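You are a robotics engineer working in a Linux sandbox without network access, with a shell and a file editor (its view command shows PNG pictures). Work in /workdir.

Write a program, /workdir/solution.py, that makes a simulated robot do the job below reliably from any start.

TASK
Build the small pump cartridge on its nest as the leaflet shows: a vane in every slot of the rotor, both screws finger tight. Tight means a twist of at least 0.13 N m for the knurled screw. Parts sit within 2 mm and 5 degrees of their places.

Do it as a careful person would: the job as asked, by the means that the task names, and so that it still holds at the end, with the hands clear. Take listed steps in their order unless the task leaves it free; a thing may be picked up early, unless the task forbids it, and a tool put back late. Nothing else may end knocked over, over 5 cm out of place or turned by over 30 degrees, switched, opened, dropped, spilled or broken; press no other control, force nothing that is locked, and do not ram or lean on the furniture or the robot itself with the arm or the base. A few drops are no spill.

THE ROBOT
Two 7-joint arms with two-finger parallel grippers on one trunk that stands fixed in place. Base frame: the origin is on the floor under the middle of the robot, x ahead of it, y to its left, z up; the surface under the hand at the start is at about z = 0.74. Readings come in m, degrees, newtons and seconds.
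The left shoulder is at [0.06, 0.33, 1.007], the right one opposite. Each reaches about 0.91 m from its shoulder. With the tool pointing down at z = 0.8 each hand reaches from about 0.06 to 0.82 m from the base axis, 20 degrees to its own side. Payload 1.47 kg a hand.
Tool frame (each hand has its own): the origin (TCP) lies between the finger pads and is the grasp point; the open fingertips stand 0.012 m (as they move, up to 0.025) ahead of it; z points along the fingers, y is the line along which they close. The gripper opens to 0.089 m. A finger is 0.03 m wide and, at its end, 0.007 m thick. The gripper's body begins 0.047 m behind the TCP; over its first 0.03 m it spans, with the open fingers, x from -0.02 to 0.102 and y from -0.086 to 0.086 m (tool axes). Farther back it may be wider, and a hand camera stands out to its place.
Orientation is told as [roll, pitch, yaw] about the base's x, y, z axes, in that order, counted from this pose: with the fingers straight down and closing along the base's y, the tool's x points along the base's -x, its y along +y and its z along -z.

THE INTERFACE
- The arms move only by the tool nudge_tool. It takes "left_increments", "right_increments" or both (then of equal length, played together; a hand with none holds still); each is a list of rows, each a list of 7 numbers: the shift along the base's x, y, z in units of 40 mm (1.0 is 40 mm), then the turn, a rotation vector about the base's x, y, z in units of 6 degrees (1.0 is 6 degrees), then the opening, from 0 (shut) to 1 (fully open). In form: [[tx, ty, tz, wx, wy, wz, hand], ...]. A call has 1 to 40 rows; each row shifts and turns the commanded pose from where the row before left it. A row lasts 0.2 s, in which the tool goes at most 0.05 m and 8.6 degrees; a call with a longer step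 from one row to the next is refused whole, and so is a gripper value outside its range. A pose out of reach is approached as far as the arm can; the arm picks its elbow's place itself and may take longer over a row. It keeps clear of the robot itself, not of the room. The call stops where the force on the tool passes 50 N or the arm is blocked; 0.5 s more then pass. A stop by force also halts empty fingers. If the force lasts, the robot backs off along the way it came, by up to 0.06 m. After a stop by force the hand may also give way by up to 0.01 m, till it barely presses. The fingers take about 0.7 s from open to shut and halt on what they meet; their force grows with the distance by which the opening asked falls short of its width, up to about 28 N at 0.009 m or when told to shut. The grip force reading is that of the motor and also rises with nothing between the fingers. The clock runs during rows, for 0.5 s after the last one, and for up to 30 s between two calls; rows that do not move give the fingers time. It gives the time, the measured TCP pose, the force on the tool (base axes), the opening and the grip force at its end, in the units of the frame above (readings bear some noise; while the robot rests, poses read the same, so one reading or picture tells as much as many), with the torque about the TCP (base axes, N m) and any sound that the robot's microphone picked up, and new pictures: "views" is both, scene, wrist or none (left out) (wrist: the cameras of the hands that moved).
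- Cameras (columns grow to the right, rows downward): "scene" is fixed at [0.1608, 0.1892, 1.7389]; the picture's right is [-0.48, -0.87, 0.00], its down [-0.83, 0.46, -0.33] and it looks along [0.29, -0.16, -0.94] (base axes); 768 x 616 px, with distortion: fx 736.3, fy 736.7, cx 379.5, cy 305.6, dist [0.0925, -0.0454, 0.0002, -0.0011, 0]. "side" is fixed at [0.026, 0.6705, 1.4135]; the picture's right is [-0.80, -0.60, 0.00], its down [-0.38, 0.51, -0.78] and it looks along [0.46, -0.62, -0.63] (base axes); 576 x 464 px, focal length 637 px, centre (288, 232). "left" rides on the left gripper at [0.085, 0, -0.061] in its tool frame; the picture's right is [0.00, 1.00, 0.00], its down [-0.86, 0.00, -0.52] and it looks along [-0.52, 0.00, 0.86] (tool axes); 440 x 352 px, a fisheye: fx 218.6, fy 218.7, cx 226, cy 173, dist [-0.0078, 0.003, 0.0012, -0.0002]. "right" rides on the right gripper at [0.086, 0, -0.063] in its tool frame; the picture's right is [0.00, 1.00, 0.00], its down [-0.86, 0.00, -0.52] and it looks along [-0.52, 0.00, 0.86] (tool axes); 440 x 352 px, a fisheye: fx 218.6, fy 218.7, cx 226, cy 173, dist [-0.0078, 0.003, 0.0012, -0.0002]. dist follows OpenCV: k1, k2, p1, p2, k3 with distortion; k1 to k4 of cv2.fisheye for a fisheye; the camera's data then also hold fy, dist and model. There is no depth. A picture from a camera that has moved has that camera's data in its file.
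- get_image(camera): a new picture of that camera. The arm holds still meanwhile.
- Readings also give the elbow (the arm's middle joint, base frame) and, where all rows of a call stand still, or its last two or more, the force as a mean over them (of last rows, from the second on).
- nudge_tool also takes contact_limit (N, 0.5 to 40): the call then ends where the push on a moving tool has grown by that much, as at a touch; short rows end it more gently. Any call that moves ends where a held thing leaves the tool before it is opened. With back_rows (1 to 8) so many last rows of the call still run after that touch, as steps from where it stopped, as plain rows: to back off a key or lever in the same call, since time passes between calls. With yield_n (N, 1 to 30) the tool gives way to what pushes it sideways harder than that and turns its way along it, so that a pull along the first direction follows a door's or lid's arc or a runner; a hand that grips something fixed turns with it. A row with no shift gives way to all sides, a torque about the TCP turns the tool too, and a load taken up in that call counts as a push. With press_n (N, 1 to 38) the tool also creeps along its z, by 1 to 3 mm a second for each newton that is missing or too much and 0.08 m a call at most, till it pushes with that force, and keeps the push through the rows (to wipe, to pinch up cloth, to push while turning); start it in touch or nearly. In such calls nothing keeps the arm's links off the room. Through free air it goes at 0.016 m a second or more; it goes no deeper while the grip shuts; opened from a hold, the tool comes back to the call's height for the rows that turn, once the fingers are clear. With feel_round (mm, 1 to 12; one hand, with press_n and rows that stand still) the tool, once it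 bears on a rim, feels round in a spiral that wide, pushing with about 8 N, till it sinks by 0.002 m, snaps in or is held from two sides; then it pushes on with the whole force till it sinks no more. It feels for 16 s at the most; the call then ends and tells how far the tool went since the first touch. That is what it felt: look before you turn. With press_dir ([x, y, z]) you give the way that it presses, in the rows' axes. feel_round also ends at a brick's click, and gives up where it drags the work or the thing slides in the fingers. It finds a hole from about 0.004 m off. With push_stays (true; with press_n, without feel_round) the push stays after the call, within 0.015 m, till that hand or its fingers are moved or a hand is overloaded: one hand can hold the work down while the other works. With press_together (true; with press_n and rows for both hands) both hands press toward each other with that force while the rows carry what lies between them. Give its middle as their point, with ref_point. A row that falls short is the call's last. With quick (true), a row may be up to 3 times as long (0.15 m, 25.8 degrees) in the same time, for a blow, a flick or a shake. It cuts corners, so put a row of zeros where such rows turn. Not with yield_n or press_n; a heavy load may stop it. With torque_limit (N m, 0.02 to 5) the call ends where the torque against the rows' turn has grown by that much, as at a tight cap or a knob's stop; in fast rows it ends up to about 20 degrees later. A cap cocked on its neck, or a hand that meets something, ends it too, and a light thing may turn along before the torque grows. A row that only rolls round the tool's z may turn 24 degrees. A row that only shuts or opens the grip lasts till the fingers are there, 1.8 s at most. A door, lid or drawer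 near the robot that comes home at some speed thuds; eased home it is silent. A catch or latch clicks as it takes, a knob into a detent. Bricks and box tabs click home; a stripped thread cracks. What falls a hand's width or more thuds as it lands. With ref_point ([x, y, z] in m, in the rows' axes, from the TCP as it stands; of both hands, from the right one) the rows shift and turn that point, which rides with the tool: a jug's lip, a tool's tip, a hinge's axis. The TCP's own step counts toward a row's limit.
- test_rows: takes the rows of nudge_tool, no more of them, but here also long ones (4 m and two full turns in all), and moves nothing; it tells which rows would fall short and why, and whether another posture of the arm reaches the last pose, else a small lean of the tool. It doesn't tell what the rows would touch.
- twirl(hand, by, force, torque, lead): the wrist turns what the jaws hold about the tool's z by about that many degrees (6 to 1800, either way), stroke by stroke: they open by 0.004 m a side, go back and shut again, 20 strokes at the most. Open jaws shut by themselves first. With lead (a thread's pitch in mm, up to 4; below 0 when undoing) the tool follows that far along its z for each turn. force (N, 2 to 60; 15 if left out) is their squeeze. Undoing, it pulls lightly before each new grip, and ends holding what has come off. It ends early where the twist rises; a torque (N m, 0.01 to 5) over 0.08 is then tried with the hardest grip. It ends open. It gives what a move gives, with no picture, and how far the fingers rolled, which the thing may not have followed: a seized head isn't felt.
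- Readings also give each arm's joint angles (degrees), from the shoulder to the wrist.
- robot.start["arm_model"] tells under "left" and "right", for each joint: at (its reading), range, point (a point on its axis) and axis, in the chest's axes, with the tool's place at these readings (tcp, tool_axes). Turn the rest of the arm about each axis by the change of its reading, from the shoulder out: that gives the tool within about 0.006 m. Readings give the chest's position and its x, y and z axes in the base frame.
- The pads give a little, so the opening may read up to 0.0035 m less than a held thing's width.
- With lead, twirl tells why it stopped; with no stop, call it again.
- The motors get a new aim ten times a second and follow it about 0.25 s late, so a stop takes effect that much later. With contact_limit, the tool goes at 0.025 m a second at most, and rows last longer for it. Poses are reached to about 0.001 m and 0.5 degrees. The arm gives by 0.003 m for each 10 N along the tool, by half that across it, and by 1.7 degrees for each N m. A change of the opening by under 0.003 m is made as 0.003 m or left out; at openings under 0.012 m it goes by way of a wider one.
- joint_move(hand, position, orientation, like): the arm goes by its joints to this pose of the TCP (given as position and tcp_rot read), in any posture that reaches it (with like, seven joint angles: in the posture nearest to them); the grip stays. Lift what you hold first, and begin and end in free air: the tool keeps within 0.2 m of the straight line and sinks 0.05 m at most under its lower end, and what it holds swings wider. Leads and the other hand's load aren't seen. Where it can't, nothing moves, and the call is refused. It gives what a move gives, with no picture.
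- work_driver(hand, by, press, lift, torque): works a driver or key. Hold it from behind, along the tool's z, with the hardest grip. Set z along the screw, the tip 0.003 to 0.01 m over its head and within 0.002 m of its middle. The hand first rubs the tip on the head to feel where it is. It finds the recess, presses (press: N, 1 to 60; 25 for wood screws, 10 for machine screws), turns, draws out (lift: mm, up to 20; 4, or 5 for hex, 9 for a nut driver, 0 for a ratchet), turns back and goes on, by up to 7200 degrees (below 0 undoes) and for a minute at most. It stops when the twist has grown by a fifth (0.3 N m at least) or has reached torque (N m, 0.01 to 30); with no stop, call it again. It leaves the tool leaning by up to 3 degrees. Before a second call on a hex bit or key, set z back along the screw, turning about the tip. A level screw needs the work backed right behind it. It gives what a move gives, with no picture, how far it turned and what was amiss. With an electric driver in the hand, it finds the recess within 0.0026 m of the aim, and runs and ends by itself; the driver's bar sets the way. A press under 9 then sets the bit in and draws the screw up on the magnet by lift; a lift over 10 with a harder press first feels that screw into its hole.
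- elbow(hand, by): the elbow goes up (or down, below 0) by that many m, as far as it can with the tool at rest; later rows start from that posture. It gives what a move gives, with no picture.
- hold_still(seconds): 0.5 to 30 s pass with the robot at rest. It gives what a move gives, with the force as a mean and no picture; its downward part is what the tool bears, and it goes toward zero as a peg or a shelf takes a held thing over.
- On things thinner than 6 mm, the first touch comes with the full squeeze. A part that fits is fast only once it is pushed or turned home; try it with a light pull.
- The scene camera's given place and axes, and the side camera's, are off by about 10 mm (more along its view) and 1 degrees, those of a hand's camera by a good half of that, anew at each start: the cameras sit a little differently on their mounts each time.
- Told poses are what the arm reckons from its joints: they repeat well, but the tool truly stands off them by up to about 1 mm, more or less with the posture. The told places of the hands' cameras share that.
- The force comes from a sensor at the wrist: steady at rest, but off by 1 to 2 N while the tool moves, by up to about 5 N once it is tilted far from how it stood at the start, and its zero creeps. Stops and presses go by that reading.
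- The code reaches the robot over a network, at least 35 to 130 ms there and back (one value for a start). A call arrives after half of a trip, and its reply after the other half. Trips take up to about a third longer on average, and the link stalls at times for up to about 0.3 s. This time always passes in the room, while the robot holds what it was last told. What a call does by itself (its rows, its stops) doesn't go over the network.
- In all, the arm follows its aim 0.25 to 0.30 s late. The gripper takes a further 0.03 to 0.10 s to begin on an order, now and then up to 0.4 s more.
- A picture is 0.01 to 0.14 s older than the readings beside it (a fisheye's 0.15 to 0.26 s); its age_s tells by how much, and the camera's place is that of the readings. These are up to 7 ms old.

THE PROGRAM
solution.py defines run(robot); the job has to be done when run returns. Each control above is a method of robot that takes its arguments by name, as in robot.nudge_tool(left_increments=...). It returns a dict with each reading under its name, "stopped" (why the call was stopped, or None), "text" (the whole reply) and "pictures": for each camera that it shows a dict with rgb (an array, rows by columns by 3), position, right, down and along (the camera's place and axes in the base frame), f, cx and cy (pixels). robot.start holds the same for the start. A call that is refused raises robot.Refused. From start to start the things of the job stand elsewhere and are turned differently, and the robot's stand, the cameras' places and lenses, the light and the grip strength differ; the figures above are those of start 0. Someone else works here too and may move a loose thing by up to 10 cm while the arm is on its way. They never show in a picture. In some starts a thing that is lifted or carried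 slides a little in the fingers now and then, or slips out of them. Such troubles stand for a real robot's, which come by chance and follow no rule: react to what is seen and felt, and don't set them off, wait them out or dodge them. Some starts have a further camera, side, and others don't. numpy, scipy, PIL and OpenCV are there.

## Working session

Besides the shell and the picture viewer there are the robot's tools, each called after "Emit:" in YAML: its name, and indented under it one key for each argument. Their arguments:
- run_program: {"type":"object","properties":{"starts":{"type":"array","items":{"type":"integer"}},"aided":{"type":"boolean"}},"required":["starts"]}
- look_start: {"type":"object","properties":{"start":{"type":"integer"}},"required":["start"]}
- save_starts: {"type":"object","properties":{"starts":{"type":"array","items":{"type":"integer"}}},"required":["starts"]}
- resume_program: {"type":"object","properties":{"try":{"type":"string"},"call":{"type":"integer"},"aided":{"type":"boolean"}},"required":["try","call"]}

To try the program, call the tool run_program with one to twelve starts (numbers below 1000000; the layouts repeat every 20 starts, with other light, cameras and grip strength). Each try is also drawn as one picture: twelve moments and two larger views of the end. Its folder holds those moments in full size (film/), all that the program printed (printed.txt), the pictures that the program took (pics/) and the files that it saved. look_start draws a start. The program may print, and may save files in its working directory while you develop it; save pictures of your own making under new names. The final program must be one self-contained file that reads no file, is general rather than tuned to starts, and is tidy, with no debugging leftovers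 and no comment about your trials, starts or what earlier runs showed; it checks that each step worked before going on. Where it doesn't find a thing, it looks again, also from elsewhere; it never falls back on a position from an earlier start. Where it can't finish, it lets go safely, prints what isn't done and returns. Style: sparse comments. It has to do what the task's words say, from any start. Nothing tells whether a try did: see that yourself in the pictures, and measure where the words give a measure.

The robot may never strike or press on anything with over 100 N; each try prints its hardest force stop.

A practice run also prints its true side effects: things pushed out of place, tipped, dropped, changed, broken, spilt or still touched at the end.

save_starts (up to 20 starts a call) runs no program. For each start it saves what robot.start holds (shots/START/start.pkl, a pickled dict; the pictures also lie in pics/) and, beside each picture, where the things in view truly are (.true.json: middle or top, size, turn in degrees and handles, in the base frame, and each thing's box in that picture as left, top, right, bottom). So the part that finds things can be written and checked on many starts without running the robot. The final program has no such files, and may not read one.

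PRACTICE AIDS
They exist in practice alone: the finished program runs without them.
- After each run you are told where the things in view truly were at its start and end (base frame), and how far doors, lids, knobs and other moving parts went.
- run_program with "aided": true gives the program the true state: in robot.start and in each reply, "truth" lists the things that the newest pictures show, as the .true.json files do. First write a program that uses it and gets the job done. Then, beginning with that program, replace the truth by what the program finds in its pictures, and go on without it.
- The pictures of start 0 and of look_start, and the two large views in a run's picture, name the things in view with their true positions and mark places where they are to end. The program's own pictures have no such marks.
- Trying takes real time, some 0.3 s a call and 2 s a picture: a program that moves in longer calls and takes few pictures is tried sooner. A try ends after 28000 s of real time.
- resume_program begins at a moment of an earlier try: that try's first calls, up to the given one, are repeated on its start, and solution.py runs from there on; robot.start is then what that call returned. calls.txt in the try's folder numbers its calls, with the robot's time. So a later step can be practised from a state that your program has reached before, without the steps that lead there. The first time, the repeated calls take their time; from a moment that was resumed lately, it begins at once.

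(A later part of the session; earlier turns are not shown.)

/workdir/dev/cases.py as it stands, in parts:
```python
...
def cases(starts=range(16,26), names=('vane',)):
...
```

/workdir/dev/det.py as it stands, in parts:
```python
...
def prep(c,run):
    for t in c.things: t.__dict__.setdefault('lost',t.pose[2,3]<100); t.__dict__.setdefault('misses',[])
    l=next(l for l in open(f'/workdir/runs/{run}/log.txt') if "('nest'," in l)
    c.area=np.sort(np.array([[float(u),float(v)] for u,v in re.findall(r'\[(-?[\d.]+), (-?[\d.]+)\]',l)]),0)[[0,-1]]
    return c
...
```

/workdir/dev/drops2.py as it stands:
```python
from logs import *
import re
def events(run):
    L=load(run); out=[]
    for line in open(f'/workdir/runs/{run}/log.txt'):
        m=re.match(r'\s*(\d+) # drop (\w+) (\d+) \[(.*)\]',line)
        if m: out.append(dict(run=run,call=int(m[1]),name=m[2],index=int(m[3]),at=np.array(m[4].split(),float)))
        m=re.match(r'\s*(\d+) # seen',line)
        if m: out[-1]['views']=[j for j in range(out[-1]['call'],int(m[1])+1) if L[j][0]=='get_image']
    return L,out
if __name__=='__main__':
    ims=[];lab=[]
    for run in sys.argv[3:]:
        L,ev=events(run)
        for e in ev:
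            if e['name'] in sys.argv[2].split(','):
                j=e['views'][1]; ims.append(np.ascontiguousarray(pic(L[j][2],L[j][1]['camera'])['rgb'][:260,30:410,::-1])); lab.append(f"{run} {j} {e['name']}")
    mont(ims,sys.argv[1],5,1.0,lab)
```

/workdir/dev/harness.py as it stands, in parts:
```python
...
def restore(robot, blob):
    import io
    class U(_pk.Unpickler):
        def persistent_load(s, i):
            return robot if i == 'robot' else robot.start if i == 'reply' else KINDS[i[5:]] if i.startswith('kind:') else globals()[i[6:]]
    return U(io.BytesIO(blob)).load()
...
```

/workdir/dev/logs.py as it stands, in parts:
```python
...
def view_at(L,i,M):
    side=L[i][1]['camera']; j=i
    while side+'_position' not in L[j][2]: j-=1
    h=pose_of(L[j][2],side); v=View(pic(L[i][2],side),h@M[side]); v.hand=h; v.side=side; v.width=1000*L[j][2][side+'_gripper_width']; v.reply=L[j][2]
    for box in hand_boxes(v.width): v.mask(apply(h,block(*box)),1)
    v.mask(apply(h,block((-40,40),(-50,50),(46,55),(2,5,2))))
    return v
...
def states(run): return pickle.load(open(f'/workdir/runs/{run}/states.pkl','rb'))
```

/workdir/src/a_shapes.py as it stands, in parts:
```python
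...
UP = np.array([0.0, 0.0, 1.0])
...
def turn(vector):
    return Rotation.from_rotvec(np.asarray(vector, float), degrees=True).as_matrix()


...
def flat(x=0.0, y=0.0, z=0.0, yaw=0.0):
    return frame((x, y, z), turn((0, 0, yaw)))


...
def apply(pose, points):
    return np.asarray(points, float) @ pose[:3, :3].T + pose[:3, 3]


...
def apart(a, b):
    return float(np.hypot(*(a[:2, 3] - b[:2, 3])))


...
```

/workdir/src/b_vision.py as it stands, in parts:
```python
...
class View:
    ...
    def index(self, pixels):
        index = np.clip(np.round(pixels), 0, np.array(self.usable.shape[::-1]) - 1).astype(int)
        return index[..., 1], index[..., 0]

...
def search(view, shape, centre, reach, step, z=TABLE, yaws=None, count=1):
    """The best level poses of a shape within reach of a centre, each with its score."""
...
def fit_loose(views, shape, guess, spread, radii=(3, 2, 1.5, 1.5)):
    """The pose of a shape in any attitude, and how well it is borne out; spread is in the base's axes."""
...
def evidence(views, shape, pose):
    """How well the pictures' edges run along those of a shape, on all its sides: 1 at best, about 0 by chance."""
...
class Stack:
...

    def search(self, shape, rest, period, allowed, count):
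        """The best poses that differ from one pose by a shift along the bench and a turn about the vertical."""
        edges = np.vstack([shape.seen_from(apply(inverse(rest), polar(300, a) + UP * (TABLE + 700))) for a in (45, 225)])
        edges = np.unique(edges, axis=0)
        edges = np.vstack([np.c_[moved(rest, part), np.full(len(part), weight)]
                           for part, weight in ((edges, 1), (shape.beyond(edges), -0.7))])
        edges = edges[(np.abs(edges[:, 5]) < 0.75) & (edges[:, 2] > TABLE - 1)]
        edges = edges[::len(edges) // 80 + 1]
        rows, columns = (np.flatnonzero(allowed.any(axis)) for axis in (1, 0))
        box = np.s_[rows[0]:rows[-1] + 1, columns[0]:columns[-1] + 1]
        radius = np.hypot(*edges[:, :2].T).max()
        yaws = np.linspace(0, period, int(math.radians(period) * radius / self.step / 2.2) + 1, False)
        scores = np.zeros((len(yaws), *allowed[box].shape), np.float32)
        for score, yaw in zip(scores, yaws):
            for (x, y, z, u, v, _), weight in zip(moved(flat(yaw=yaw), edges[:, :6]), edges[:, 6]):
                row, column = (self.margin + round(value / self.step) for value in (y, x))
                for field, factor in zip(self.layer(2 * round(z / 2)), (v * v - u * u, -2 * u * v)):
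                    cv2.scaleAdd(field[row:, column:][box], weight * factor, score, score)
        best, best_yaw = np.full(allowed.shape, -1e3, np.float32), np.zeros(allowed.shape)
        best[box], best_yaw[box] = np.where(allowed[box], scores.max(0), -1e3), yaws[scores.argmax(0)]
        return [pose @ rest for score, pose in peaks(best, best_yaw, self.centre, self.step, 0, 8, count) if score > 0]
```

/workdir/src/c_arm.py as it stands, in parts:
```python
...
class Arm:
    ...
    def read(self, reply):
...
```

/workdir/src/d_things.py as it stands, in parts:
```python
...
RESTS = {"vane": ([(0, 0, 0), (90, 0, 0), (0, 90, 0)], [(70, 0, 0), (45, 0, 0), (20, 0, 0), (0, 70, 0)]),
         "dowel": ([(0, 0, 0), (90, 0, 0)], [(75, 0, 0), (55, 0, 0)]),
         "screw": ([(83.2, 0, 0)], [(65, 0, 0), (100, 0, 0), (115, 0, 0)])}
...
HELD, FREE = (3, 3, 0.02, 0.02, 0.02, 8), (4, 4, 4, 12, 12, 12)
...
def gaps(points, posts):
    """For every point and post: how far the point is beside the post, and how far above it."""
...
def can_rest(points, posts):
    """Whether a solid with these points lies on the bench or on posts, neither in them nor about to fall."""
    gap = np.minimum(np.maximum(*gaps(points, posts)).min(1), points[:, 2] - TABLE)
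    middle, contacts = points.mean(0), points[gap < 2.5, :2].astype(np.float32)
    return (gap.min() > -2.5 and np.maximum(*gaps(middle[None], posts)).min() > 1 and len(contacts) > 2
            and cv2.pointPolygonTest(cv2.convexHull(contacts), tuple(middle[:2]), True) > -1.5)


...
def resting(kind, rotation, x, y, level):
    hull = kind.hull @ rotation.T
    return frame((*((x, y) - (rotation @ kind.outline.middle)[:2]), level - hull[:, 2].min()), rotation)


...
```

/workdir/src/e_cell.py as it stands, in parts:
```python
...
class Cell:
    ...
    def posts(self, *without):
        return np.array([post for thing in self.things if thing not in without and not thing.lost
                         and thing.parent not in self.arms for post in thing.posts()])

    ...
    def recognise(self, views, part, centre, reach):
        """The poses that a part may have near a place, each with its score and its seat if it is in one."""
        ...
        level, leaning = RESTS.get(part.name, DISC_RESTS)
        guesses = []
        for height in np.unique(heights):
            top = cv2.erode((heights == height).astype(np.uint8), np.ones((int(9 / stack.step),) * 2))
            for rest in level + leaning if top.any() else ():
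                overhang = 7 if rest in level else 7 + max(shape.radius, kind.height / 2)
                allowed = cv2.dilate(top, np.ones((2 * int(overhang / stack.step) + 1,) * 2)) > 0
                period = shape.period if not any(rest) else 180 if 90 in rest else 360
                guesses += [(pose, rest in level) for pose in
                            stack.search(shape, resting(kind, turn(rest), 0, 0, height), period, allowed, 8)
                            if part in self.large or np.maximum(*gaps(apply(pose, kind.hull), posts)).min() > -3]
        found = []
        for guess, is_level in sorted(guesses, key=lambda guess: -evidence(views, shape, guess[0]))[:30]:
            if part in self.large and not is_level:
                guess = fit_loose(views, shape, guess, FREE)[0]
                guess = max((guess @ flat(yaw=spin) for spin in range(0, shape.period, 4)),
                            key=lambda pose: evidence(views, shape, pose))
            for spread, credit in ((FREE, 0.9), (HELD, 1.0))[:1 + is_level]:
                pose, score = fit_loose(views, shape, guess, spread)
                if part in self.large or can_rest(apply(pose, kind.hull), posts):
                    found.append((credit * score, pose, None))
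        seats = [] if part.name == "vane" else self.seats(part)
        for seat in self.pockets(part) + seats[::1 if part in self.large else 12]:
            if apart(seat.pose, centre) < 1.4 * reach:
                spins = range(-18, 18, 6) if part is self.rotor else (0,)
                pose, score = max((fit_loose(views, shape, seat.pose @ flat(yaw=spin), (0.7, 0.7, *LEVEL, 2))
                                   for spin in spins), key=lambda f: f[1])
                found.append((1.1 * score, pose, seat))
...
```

```bash
cd /workdir; python3 - <<'P'
s=open('src/e_cell.py').read()
s=s.replace('''                            stack.search(shape, resting(kind, turn(rest), 0, 0, height), period, allowed, 8)
                            if part in self.large or np.maximum(*gaps(apply(pose, kind.hull), posts)).min() > -3]
''','''                            stack.search(shape, resting(kind, turn(rest), 0, 0, height), period, allowed, 8)
                            if part in self.large or np.maximum(*gaps(apply(pose, kind.hull), posts)).min() > -4]
''')
s=s.replace('''            for spread, credit in ((FREE, 0.9), (HELD, 1.0))[:1 + is_level]:
                pose, score = fit_loose(views, shape, guess, spread)
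''','''            for (spread, credit), slide in itertools.product(((FREE, 0.9), (HELD, 1.0))[:1 + is_level],
                                                             (-2.5, 2.5) if part.name == "dowel" else (0,)):
                pose, score = fit_loose(views, shape, guess @ flat(z=slide), spread)
''')
open('src/e_cell.py','w').write(s)
P
cd dev; (python3 dow.py 0 > /tmp/o1 & python3 dow.py 1 > /tmp/o2; wait); sort /tmp/o1 /tmp/o2 | grep -v None; (python3 det.py vane 16 17 18 19 20 > /tmp/o1 &  python3 det.py vane 21 22 23 24 25 > /tmp/o2; wait); cat /tmp/o1 /tmp/o2 | cut -c1-130
```

```text
12:115 0.49 d 0.4 lean 90 [ 421. -195.  743.] | FP 0.24 d 86.5 lean 75 [ 342. -163.  760.]
12:267 0.47 d 0.9 lean 90 [ 421. -194.  743.] | FP 0.18 d 38.5 lean 68 [ 392. -173.  755.]
12:294 0.58 d 0.9 lean 90 [401. 188. 743.] | FP 0.24 d 168.0 lean 96 [511. 313. 754.]
12:304 0.52 d 0.3 lean 90 [400. 187. 743.] | FP 0.09 d 20.9 lean 4 [402. 189. 764.]
16:104 0.52 d 1.0 lean 90 [595. -64. 743.] | FP 0.33 d 93.2 lean 90 [504. -56. 756.]
16:88 0.52 d 2.1 lean 90 [604. -48. 743.] | FP 0.36 d 61.2 lean 90 [651. -84. 743.]
20:67 0.55 d 3.3 lean 74 [488. -21. 748.] | FP 0.25 d 135.2 lean 90 [362. -77. 753.]
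20:83 0.56 d 2.3 lean 73 [487. -21. 750.] | FP 0.26 d 111.0 lean 91 [363. -75. 752.]
17 162 vane [(2, 90)] | 0.80 d 0.4 lean 90 z 1.9 | FP 0.27 d 164.3 lean 44 z 16.8  6s
17 178 vane [(4, 87)] | 0.56 d 1.0 lean 83 z 3.6 | FP 0.26 d 111.8 lean 3 z 75.0  6s
17 194 vane [(69, 94)] | None | FP 0.29 d 14.9 lean 90 z 65.8  6s
17 210 vane [(66, 90)] | None | FP 0.28 d 12.7 lean 89 z 65.0  6s
17 226 vane [(15, 90)] | 0.71 d 0.4 lean 90 z 14.6 | FP 0.35 d 19.9 lean 102 z 67.1  6s
17 242 vane [(2, 90)] | 0.71 d 0.3 lean 90 z 1.9 | FP 0.23 d 13.4 lean 90 z 65.8  6s
17 258 vane [(12, 0)] | 0.66 d 0.3 lean 0 z 11.8 | FP 0.27 d 15.5 lean 82 z 65.8  6s
17 274 vane [(15, 90)] | 0.70 d 0.5 lean 90 z 14.6 | FP 0.24 d 19.4 lean 90 z 65.8  7s
17 290 vane [(12, 0)] | 0.53 d 0.6 lean 0 z 11.8 | FP 0.36 d 11.8 lean 15 z 24.4  6s
18 173 vane [(69, 90)] | None | FP 0.41 d 141.0 lean 90 z 27.9  7s
18 189 vane [(18, 90)] | 0.56 d 0.3 lean 90 z 18.2 | FP 0.25 d 14.3 lean 90 z 65.8  5s
18 208 vane [(2, 90)] | 0.76 d 0.3 lean 90 z 1.8 | FP 0.33 d 111.8 lean 90 z 27.9  7s
18 224 vane [(2, 90)] | 0.82 d 0.4 lean 90 z 1.8 | FP 0.24 d 30.4 lean 5 z 23.3  4s
18 240 vane [(2, 90)] | 0.83 d 0.7 lean 90 z 1.9 | FP 0.36 d 117.4 lean 90 z 27.9  6s
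18 256 vane [(5, 90)] | 0.80 d 0.8 lean 90 z 5.4 | FP 0.36 d 118.0 lean 90 z 27.9  7s
18 272 vane [(5, 90)] | 0.80 d 0.8 lean 90 z 5.4 | FP 0.22 d 42.2 lean 0 z 16.9  3s
18 289 vane [(15, 90)] | 0.61 d 0.8 lean 90 z 14.6 | FP 0.27 d 40.0 lean 17 z 22.7  3s
18 306 vane [(4, 92)] | 0.57 d 2.2 lean 90 z 1.9 | FP 0.42 d 112.8 lean 90 z 27.9  6s
19 174 vane [(2, 90)] | 0.77 d 0.4 lean 90 z 1.9 | FP 0.25 d 46.7 lean 41 z 17.3  6s
19 190 vane [(2, 90)] | 0.69 d 0.3 lean 90 z 1.9 | FP 0.29 d 93.8 lean 97 z 65.4  6s
19 206 vane [(15, 90)] | 0.56 d 0.4 lean 90 z 14.6 | FP 0.26 d 23.4 lean 0 z 16.9  7s
19 224 vane [(2, 90)] | 0.33 d 0.5 lean 90 z 1.9 | FP 0.27 d 40.7 lean 69 z 14.9  6s
19 240 vane [(2, 90)] | 0.78 d 0.3 lean 90 z 1.9 | FP 0.27 d 9.1 lean 77 z 8.3  6s
19 256 vane [(10, 90)] | 0.70 d 0.5 lean 90 z 9.8 | FP 0.26 d 11.9 lean 0 z 11.8  7s
19 272 vane [] | None | FP 0.65 d 141.5 lean 0 z 16.9  6s
19 288 vane [(66, 85)] | 0.37 d 1.6 lean 83 z 67.5 | FP 0.30 d 25.0 lean 90 z 65.8  7s
19 304 vane [(5, 90)] | 0.48 d 2.4 lean 79 z 7.2 | FP 0.28 d 25.0 lean 90 z 65.8  7s
21 177 vane [(66, 90)] | 0.52 d 0.5 lean 90 z 65.8 | FP 0.23 d 148.6 lean 98 z 29.9  6s
21 195 vane [(13, 109)] | 0.63 d 1.3 lean 68 z 13.8 | FP 0.24 d 129.0 lean 0 z 11.8  6s
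21 212 vane [(2, 90)] | 0.69 d 0.8 lean 90 z 1.9 | FP 0.29 d 35.5 lean 90 z 65.8  7s
21 228 vane [(12, 0)] | 0.70 d 0.8 lean 0 z 11.8 | FP 0.29 d 17.7 lean 0 z 24.8  6s
21 245 vane [(13, 108), (7, 67), (6, 112)] | 0.62 d 1.1 lean 64 z 6.3 | FP 0.27 d 21.8 lean 82 z 65.6  7s
21 263 vane [(5, 90)] | 0.72 d 0.7 lean 90 z 5.4 | FP 0.34 d 10.3 lean 6 z 13.5  4s
21 279 vane [(12, 0)] | 0.72 d 1.3 lean 0 z 11.8 | FP 0.28 d 11.7 lean 90 z 1.9  7s
21 295 vane [(76, 0)] | None | FP 0.24 d 113.8 lean 84 z 24.5  5s
21 312 vane [(15, 90)] | 0.59 d 0.6 lean 90 z 14.7 | FP 0.32 d 11.8 lean 19 z 24.5  7s
22 152 vane [(20, 0)] | 0.70 d 1.0 lean 0 z 19.8 | FP 0.24 d 88.9 lean 73 z 67.9  6s
22 168 vane [(2, 90)] | 0.80 d 0.6 lean 90 z 1.8 | FP 0.31 d 74.0 lean 90 z 65.9  6s
22 184 vane [(20, 11)] | None | FP 0.25 d 72.8 lean 0 z 75.8  6s
22 200 vane [(12, 0)] | 0.70 d 0.6 lean 0 z 11.8 | FP 0.28 d 66.6 lean 74 z 68.4  6s
22 216 vane [(2, 90)] | 0.48 d 1.2 lean 87 z 2.7 | FP 0.20 d 43.6 lean 45 z 18.5  6s
22 232 vane [(2, 90), (4, 80)] | 0.48 d 0.2 lean 90 z 1.8 | FP 0.30 d 11.0 lean 0 z 11.8  6s
22 248 vane [(10, 90), (12, 90)] | 0.63 d 0.3 lean 90 z 9.9 | FP 0.32 d 10.9 lean 0 z 11.8  5s
22 264 vane [(66, 90)] | 0.36 d 0.6 lean 90 z 65.8 | FP 0.32 d 11.2 lean 0 z 11.8  6s
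22 280 vane [(13, 90)] | None | FP 0.36 d 7.1 lean 84 z 7.8  6s
23 159 vane [(2, 90)] | 0.78 d 0.8 lean 90 z 1.9 | FP 0.39 d 182.8 lean 66 z 30.3  6s
23 175 vane [(12, 0)] | 0.79 d 0.6 lean 0 z 11.8 | FP 0.59 d 92.6 lean 17 z 24.6  6s
23 191 vane [(12, 0)] | 0.77 d 0.2 lean 0 z 11.8 | FP 0.35 d 88.6 lean 1 z 76.9  6s
23 207 vane [(2, 90)] | 0.85 d 0.4 lean 90 z 1.9 | FP 0.38 d 148.6 lean 90 z 13.9  6s
23 223 vane [(10, 90)] | 0.78 d 0.7 lean 90 z 9.9 | FP 0.37 d 122.8 lean 90 z 13.9  6s
23 239 vane [(2, 90)] | None | FP 0.38 d 61.4 lean 0 z 24.6  6s
23 255 vane [(5, 90)] | 0.76 d 0.5 lean 90 z 5.4 | FP 0.41 d 8.4 lean 76 z 8.2  7s
23 271 vane [(6, 67)] | 0.68 d 0.4 lean 64 z 6.2 | FP 0.33 d 156.4 lean 94 z 27.1  7s
23 287 vane [(12, 0)] | 0.71 d 0.3 lean 0 z 11.8 | FP 0.39 d 157.8 lean 90 z 27.9  6s
24 163 vane [(12, 0)] | 0.63 d 1.1 lean 0 z 11.8 | FP 0.26 d 158.9 lean 5 z 26.5  7s
24 179 vane [(2, 90)] | 0.67 d 0.9 lean 90 z 1.8 | FP 0.14 d 43.2 lean 2 z 23.3  7s
24 195 vane [(52, 0)] | None | FP 0.25 d 41.5 lean 79 z 18.7  7s
24 211 vane [(66, 90)] | 0.54 d 0.4 lean 90 z 65.9 | FP 0.24 d 15.4 lean 91 z 69.2  7s
24 227 vane [(12, 0)] | 0.67 d 0.5 lean 0 z 11.8 | FP 0.24 d 97.5 lean 90 z 14.8  7s
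24 242 vane [(15, 90)] | 0.57 d 0.4 lean 90 z 14.6 | FP 0.26 d 12.9 lean 98 z 2.9  8s
24 258 vane [(2, 90), (2, 90)] | 0.82 d 0.5 lean 90 z 1.9 | FP 0.21 d 10.6 lean 0 z 16.9  7s
24 274 vane [(69, 87)] | None | FP 0.25 d 20.7 lean 90 z 14.6  7s
24 290 vane [(2, 90)] | 0.72 d 0.5 lean 90 z 1.9 | FP 0.43 d 7.1 lean 93 z 7.0  7s
25 192 vane [(66, 90)] | None | FP 0.32 d 11.0 lean 90 z 65.8  7s
25 208 vane [(66, 90)] | 0.48 d 1.0 lean 90 z 65.9 | FP 0.32 d 31.2 lean 90 z 65.8  7s
25 224 vane [(68, 89)] | None | FP 0.27 d 30.9 lean 90 z 65.8  7s
25 240 vane [(68, 87), (66, 90)] | 0.52 d 0.9 lean 90 z 65.9 | FP 0.35 d 37.9 lean 90 z 65.8  7s
25 256 vane [(10, 90)] | 0.63 d 1.4 lean 90 z 9.9 | FP 0.28 d 38.5 lean 90 z 65.8  7s
25 272 vane [(66, 90), (70, 90)] | 0.38 d 0.6 lean 90 z 65.8 | FP 0.33 d 38.3 lean 90 z 65.8  6s
25 288 vane [(15, 90)] | 0.51 d 2.1 lean 78 z 17.0 | FP 0.28 d 30.8 lean 90 z 65.8  7s
25 304 vane [(-728, 0)] | None | FP 0.34 d 38.2 lean 90 z 65.8  6s
25 319 vane [] | None | FP 0.68 d 150.5 lean 0 z 16.9  4s
```

```bash
cd /workdir/dev; python3 cases.py /workdir/v/a.png 17:194 17:210 18:173 19:288 21:295 22:264 24:274 25:192 22:184 23:239
```

```text
(no output)
```

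View /workdir/v/a.png

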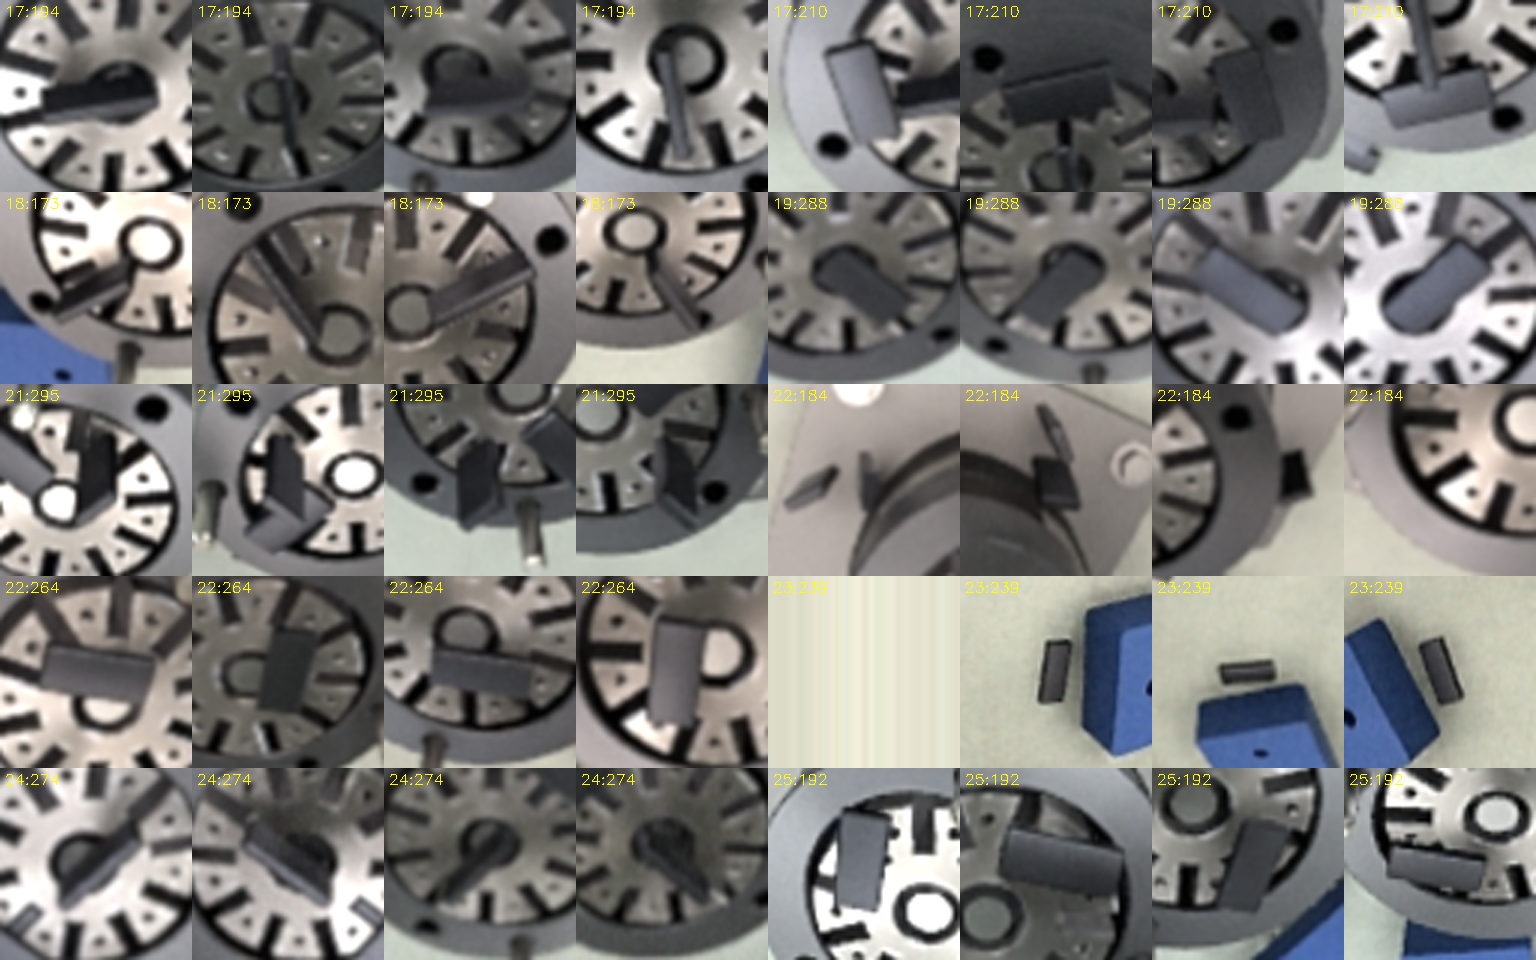

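```bash
cd /workdir/dev; cat > rot.py <<'P'
from det import *
def data():
    for e in cases(range(17,26),['vane']):
        if not e['new'] or e['new'][0]['centre'][2]<0.80 or len(e['new'])>1: continue
        c=prep(restore(states(e['run'])[e['call']]),e['run']); part=c.things[e['index']]; part.lost=True
        if c.cover not in c.fitted and c.cover.parent is not None: c.cover.lost=True
        yield f"{e['start']}:{e['call']}",c,part,[view_at(e['L'],j,e['M']) for j in e['views']],flat(*e['at']),1000*np.array(e['new'][0]['centre']),[1000*np.array(t['centre']) for t in e['loose']]
if __name__=='__main__':
  for name,c,part,views,at,T,others in list(data())[int(sys.argv[1])::2]:
    shape=part.kind.outline; posts=c.posts()
    for v in views: v.posts=posts
    G=[resting(part.kind,turn(UP*y)@turn(r),T[0]+dx,T[1]+dy,804) for r in RESTS['vane'][0] for y in range(0,180,5) for dx in (-1,0,1) for dy in (-1,0,1) if abs(resting(part.kind,turn(r),0,0,804)[2,3]+(turn(r)@shape.middle)[2]-T[2])<2.2]
    g=max(G,key=lambda g:evidence(views,shape,g)); p,s=fit_loose(views,shape,g,HELD); p2,s2=fit_loose(views,shape,g,FREE)
    found=c.recognise(views,part,flat(*c.rotor.pose[:2,3]),45)
    res=[(s,np.linalg.norm(apply(p,shape.middle)-T),min(np.linalg.norm(apply(p,shape.middle)-t) for t in others)) for s,p,_ in found]
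    print(name,'z',T[2]-740,'r',round(apart(g,c.rotor.pose)),'ev',round(evidence(views,shape,g),2),'fit',round(s,2),can_rest(apply(p,part.kind.hull),posts),round(s2,2),can_rest(apply(p2,part.kind.hull),posts),[round(fit_loose([v],shape,g,(.5,.5,.02,.02,.02,2))[1],2) for v in views],'| found',next((round(r[0],2) for r in res if r[1]<3),None),'FP',next((round(r[0],2) for r in res if r[2]>7),None),flush=True)
P
(python3 rot.py 0 > /tmp/o1 & python3 rot.py 1 > /tmp/o2; wait); sort /tmp/o1 /tmp/o2
```

```text
17:194 z 69.0 r 17 ev 0.32 fit 0.41 True 0.42 True [0.38, 0.3, 0.22, 0.34] | found None FP 0.29
17:210 z 66.0 r 30 ev 0.28 fit 0.38 True 0.38 True [0.36, 0.31, 0.35, 0.26] | found None FP 0.26
18:173 z 69.0 r 28 ev 0.33 fit 0.45 True 0.5 True [0.0, 0.46, 0.4, 0.33] | found 0.25 FP 0.31
19:288 z 66.0 r 17 ev 0.37 fit 0.41 True 0.47 True [0.38, 0.41, 0.15, 0.45] | found 0.37 FP 0.31
21:177 z 66.0 r 33 ev 0.4 fit 0.51 True 0.56 True [0.41, 0.46, 0.37, 0.32] | found 0.45 FP 0.15
21:295 z 76.0 r 20 ev 0.36 fit 0.47 True 0.45 True [0.24, 0.3, 0.44, 0.38] | found None FP 0.23
22:264 z 66.0 r 10 ev 0.24 fit 0.36 True 0.36 True [0.31, 0.25, 0.18, 0.23] | found 0.36 FP 0.29
24:211 z 66.0 r 32 ev 0.39 fit 0.54 True 0.54 True [0.51, 0.52, 0.37, 0.4] | found 0.54 FP 0.23
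24:274 z 69.0 r 9 ev 0.35 fit 0.45 True 0.45 True [0.33, 0.42, 0.31, 0.26] | found None FP 0.22
25:192 z 66.0 r 29 ev 0.4 fit 0.53 True 0.49 True [0.38, 0.4, 0.35, 0.42] | found 0.52 FP 0.28
25:208 z 66.0 r 34 ev 0.35 fit 0.48 True 0.5 True [0.43, 0.31, 0.37, 0.39] | found 0.48 FP 0.26
25:224 z 68.0 r 30 ev 0.23 fit 0.29 True 0.39 True [0.0, 0.0, 0.34, 0.33] | found None FP 0.25
```

```bash
cd /workdir; python3 - <<'P'
s=open('src/b_vision.py').read()
s=s.replace("def search(self, shape, rest, period, allowed, count):","def search(self, shape, rest, period, allowed, gap, count):")
s=s.replace("self.centre, self.step, 0, 8, count)","self.centre, self.step, 0, gap, count)")
s=s.replace("radius / self.step / 2.2) + 1","radius / self.step / 1.5) + 1")
open('src/b_vision.py','w').write(s)
s=open('src/e_cell.py').read()
a=s.index('                guesses += [(pose, rest in level) for pose in'); b=s.index('            if part in self.large and not is_level:')
s=s[:a]+'''                poses = stack.search(shape, resting(kind, turn(rest), 0, 0, height), period, allowed,
                                     *((3, 24) if rest in level and part not in self.large else (8, 8)))
                guesses += [(*fit_loose(views, shape, pose, HELD, (2.5,)), rest in level) for pose in poses
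                            if part in self.large or np.maximum(*gaps(apply(pose, kind.hull), posts)).min() > -4]
        found = []
        for guess, _, is_level in sorted(guesses, key=lambda guess: -guess[1])[:30]:
'''+s[b:]
open('src/e_cell.py','w').write(s)
P
cd dev; time (python3 rot.py 0 > /tmp/o1 & python3 rot.py 1 > /tmp/o2; wait); sort /tmp/o1 /tmp/o2
```

```text
17:194 z 69.0 r 17 ev 0.32 fit 0.41 True 0.42 True [0.38, 0.3, 0.22, 0.34] | found 0.36 FP 0.29
17:210 z 66.0 r 30 ev 0.28 fit 0.38 True 0.38 True [0.36, 0.31, 0.35, 0.26] | found None FP 0.27
18:173 z 69.0 r 28 ev 0.33 fit 0.45 True 0.5 True [0.0, 0.46, 0.4, 0.33] | found 0.41 FP 0.29
19:288 z 66.0 r 17 ev 0.37 fit 0.41 True 0.47 True [0.38, 0.41, 0.15, 0.45] | found 0.39 FP 0.3
21:177 z 66.0 r 33 ev 0.4 fit 0.51 True 0.56 True [0.41, 0.46, 0.37, 0.32] | found 0.52 FP 0.29
21:295 z 76.0 r 20 ev 0.36 fit 0.47 True 0.45 True [0.24, 0.3, 0.44, 0.38] | found None FP 0.28
22:264 z 66.0 r 10 ev 0.24 fit 0.36 True 0.36 True [0.31, 0.25, 0.18, 0.23] | found 0.36 FP 0.32
24:211 z 66.0 r 32 ev 0.39 fit 0.54 True 0.54 True [0.51, 0.52, 0.37, 0.4] | found 0.54 FP 0.23
24:274 z 69.0 r 9 ev 0.35 fit 0.45 True 0.45 True [0.33, 0.42, 0.31, 0.26] | found 0.45 FP 0.28
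25:192 z 66.0 r 29 ev 0.4 fit 0.53 True 0.49 True [0.38, 0.4, 0.35, 0.42] | found 0.51 FP 0.25
25:208 z 66.0 r 34 ev 0.35 fit 0.48 True 0.5 True [0.43, 0.31, 0.37, 0.39] | found 0.49 FP 0.28
25:224 z 68.0 r 30 ev 0.23 fit 0.29 True 0.39 True [0.0, 0.0, 0.34, 0.33] | found None FP 0.3
real	0m27.829s
user	0m54.632s
sys	0m0.347s
```

```bash
cd /workdir && ls && ls src dev runs 2>/dev/null | head -120 && wc -l src/*.py && cat dev/build.sh
```

```text
dev
pics
runs
shots
solution.py
src
src_009
src_014
start0
v
dev:
a1.py
a2.py
a3.py
a4.py
a5.py
base.py
bench.py
build.sh
cam.py
cases.py
det.py
dow.py
drops.py
drops2.py
e1.py
ev.sh
harness.py
joints.py
lib.py
logs.py
m1.py
m2.py
m3.py
m3b.py
m4.py
m5.py
meas.py
mont.py
n1.py
q.pkl
q2.pkl
q3.pkl
q3b.pkl
r1.py
r2.py
rot.py
sheet.py
slides.py
slots.py
t1.py
t2.py
t3.py
t4.py
t5.py
tab.py
tri.py
x1.py
x2.py
x3.py
x4.py
x5.py
x6.py
x7.py
x8.py

runs:
002_start0
003_start0
004_start0
004_start14
004_start15
004_start7
005_start0
005_start7
006_start0
007_start0
008_start0
008_start7
009_start0
009_start14
009_start15
009_start7
010_start15
011_start0
011_start14
011_start15
011_start7
012_start0
013_start1
013_start10
013_start11
013_start12
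013_start13
013_start2
013_start3
013_start4
013_start5
013_start6
013_start8
013_start9
014_start16
014_start17
014_start18
014_start19
014_start20
014_start21
014_start22
014_start23
014_start24
014_start25
015_start12
015_start16
015_start17
015_start18
015_start19
015_start20
015_start21
015_start22
015_start23
015_start24
015_start25
015_start3
016_start3
017_start3
018_start1
018_start12
018_start16
018_start18
018_start2
  200 src/a_shapes.py
  278 src/b_vision.py
  215 src/c_arm.py
  191 src/d_things.py
  713 src/e_cell.py
   42 src/f_run.py
 1639 total
#!/bin/bash
# usage: build.sh testfile [run call]   (dev build with logging; with run and call, embeds that state for resume_program)
cd /workdir; cat src/[a-y]_*.py $1 dev/harness.py > solution.py
if [ -n "$2" ]; then python3 - "$2" "$3" >> solution.py <<'P'
import sys,pickle,zlib,base64
s=pickle.load(open(f'/workdir/runs/{sys.argv[1]}/states.pkl','rb')); c=int(sys.argv[2])
import re,numpy as np
l=next(l for l in open(f'/workdir/runs/{sys.argv[1]}/log.txt') if "('nest'," in l or '# AREA' in l)
a=np.sort(np.array([[float(u),float(v)] for u,v in re.findall(r'\[(-?[\d.]+), (-?[\d.]+)\]',l)]),0)[[0,-1]]; print('AREA = np.array(',a.tolist(),'); log("# AREA", AREA.tolist())')
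print('CALL0 =',c); print('STATE =',base64.b64encode(zlib.compress(s[c])))
P
fi
python3 -c "import ast;ast.parse(open('/workdir/solution.py').read())"
```

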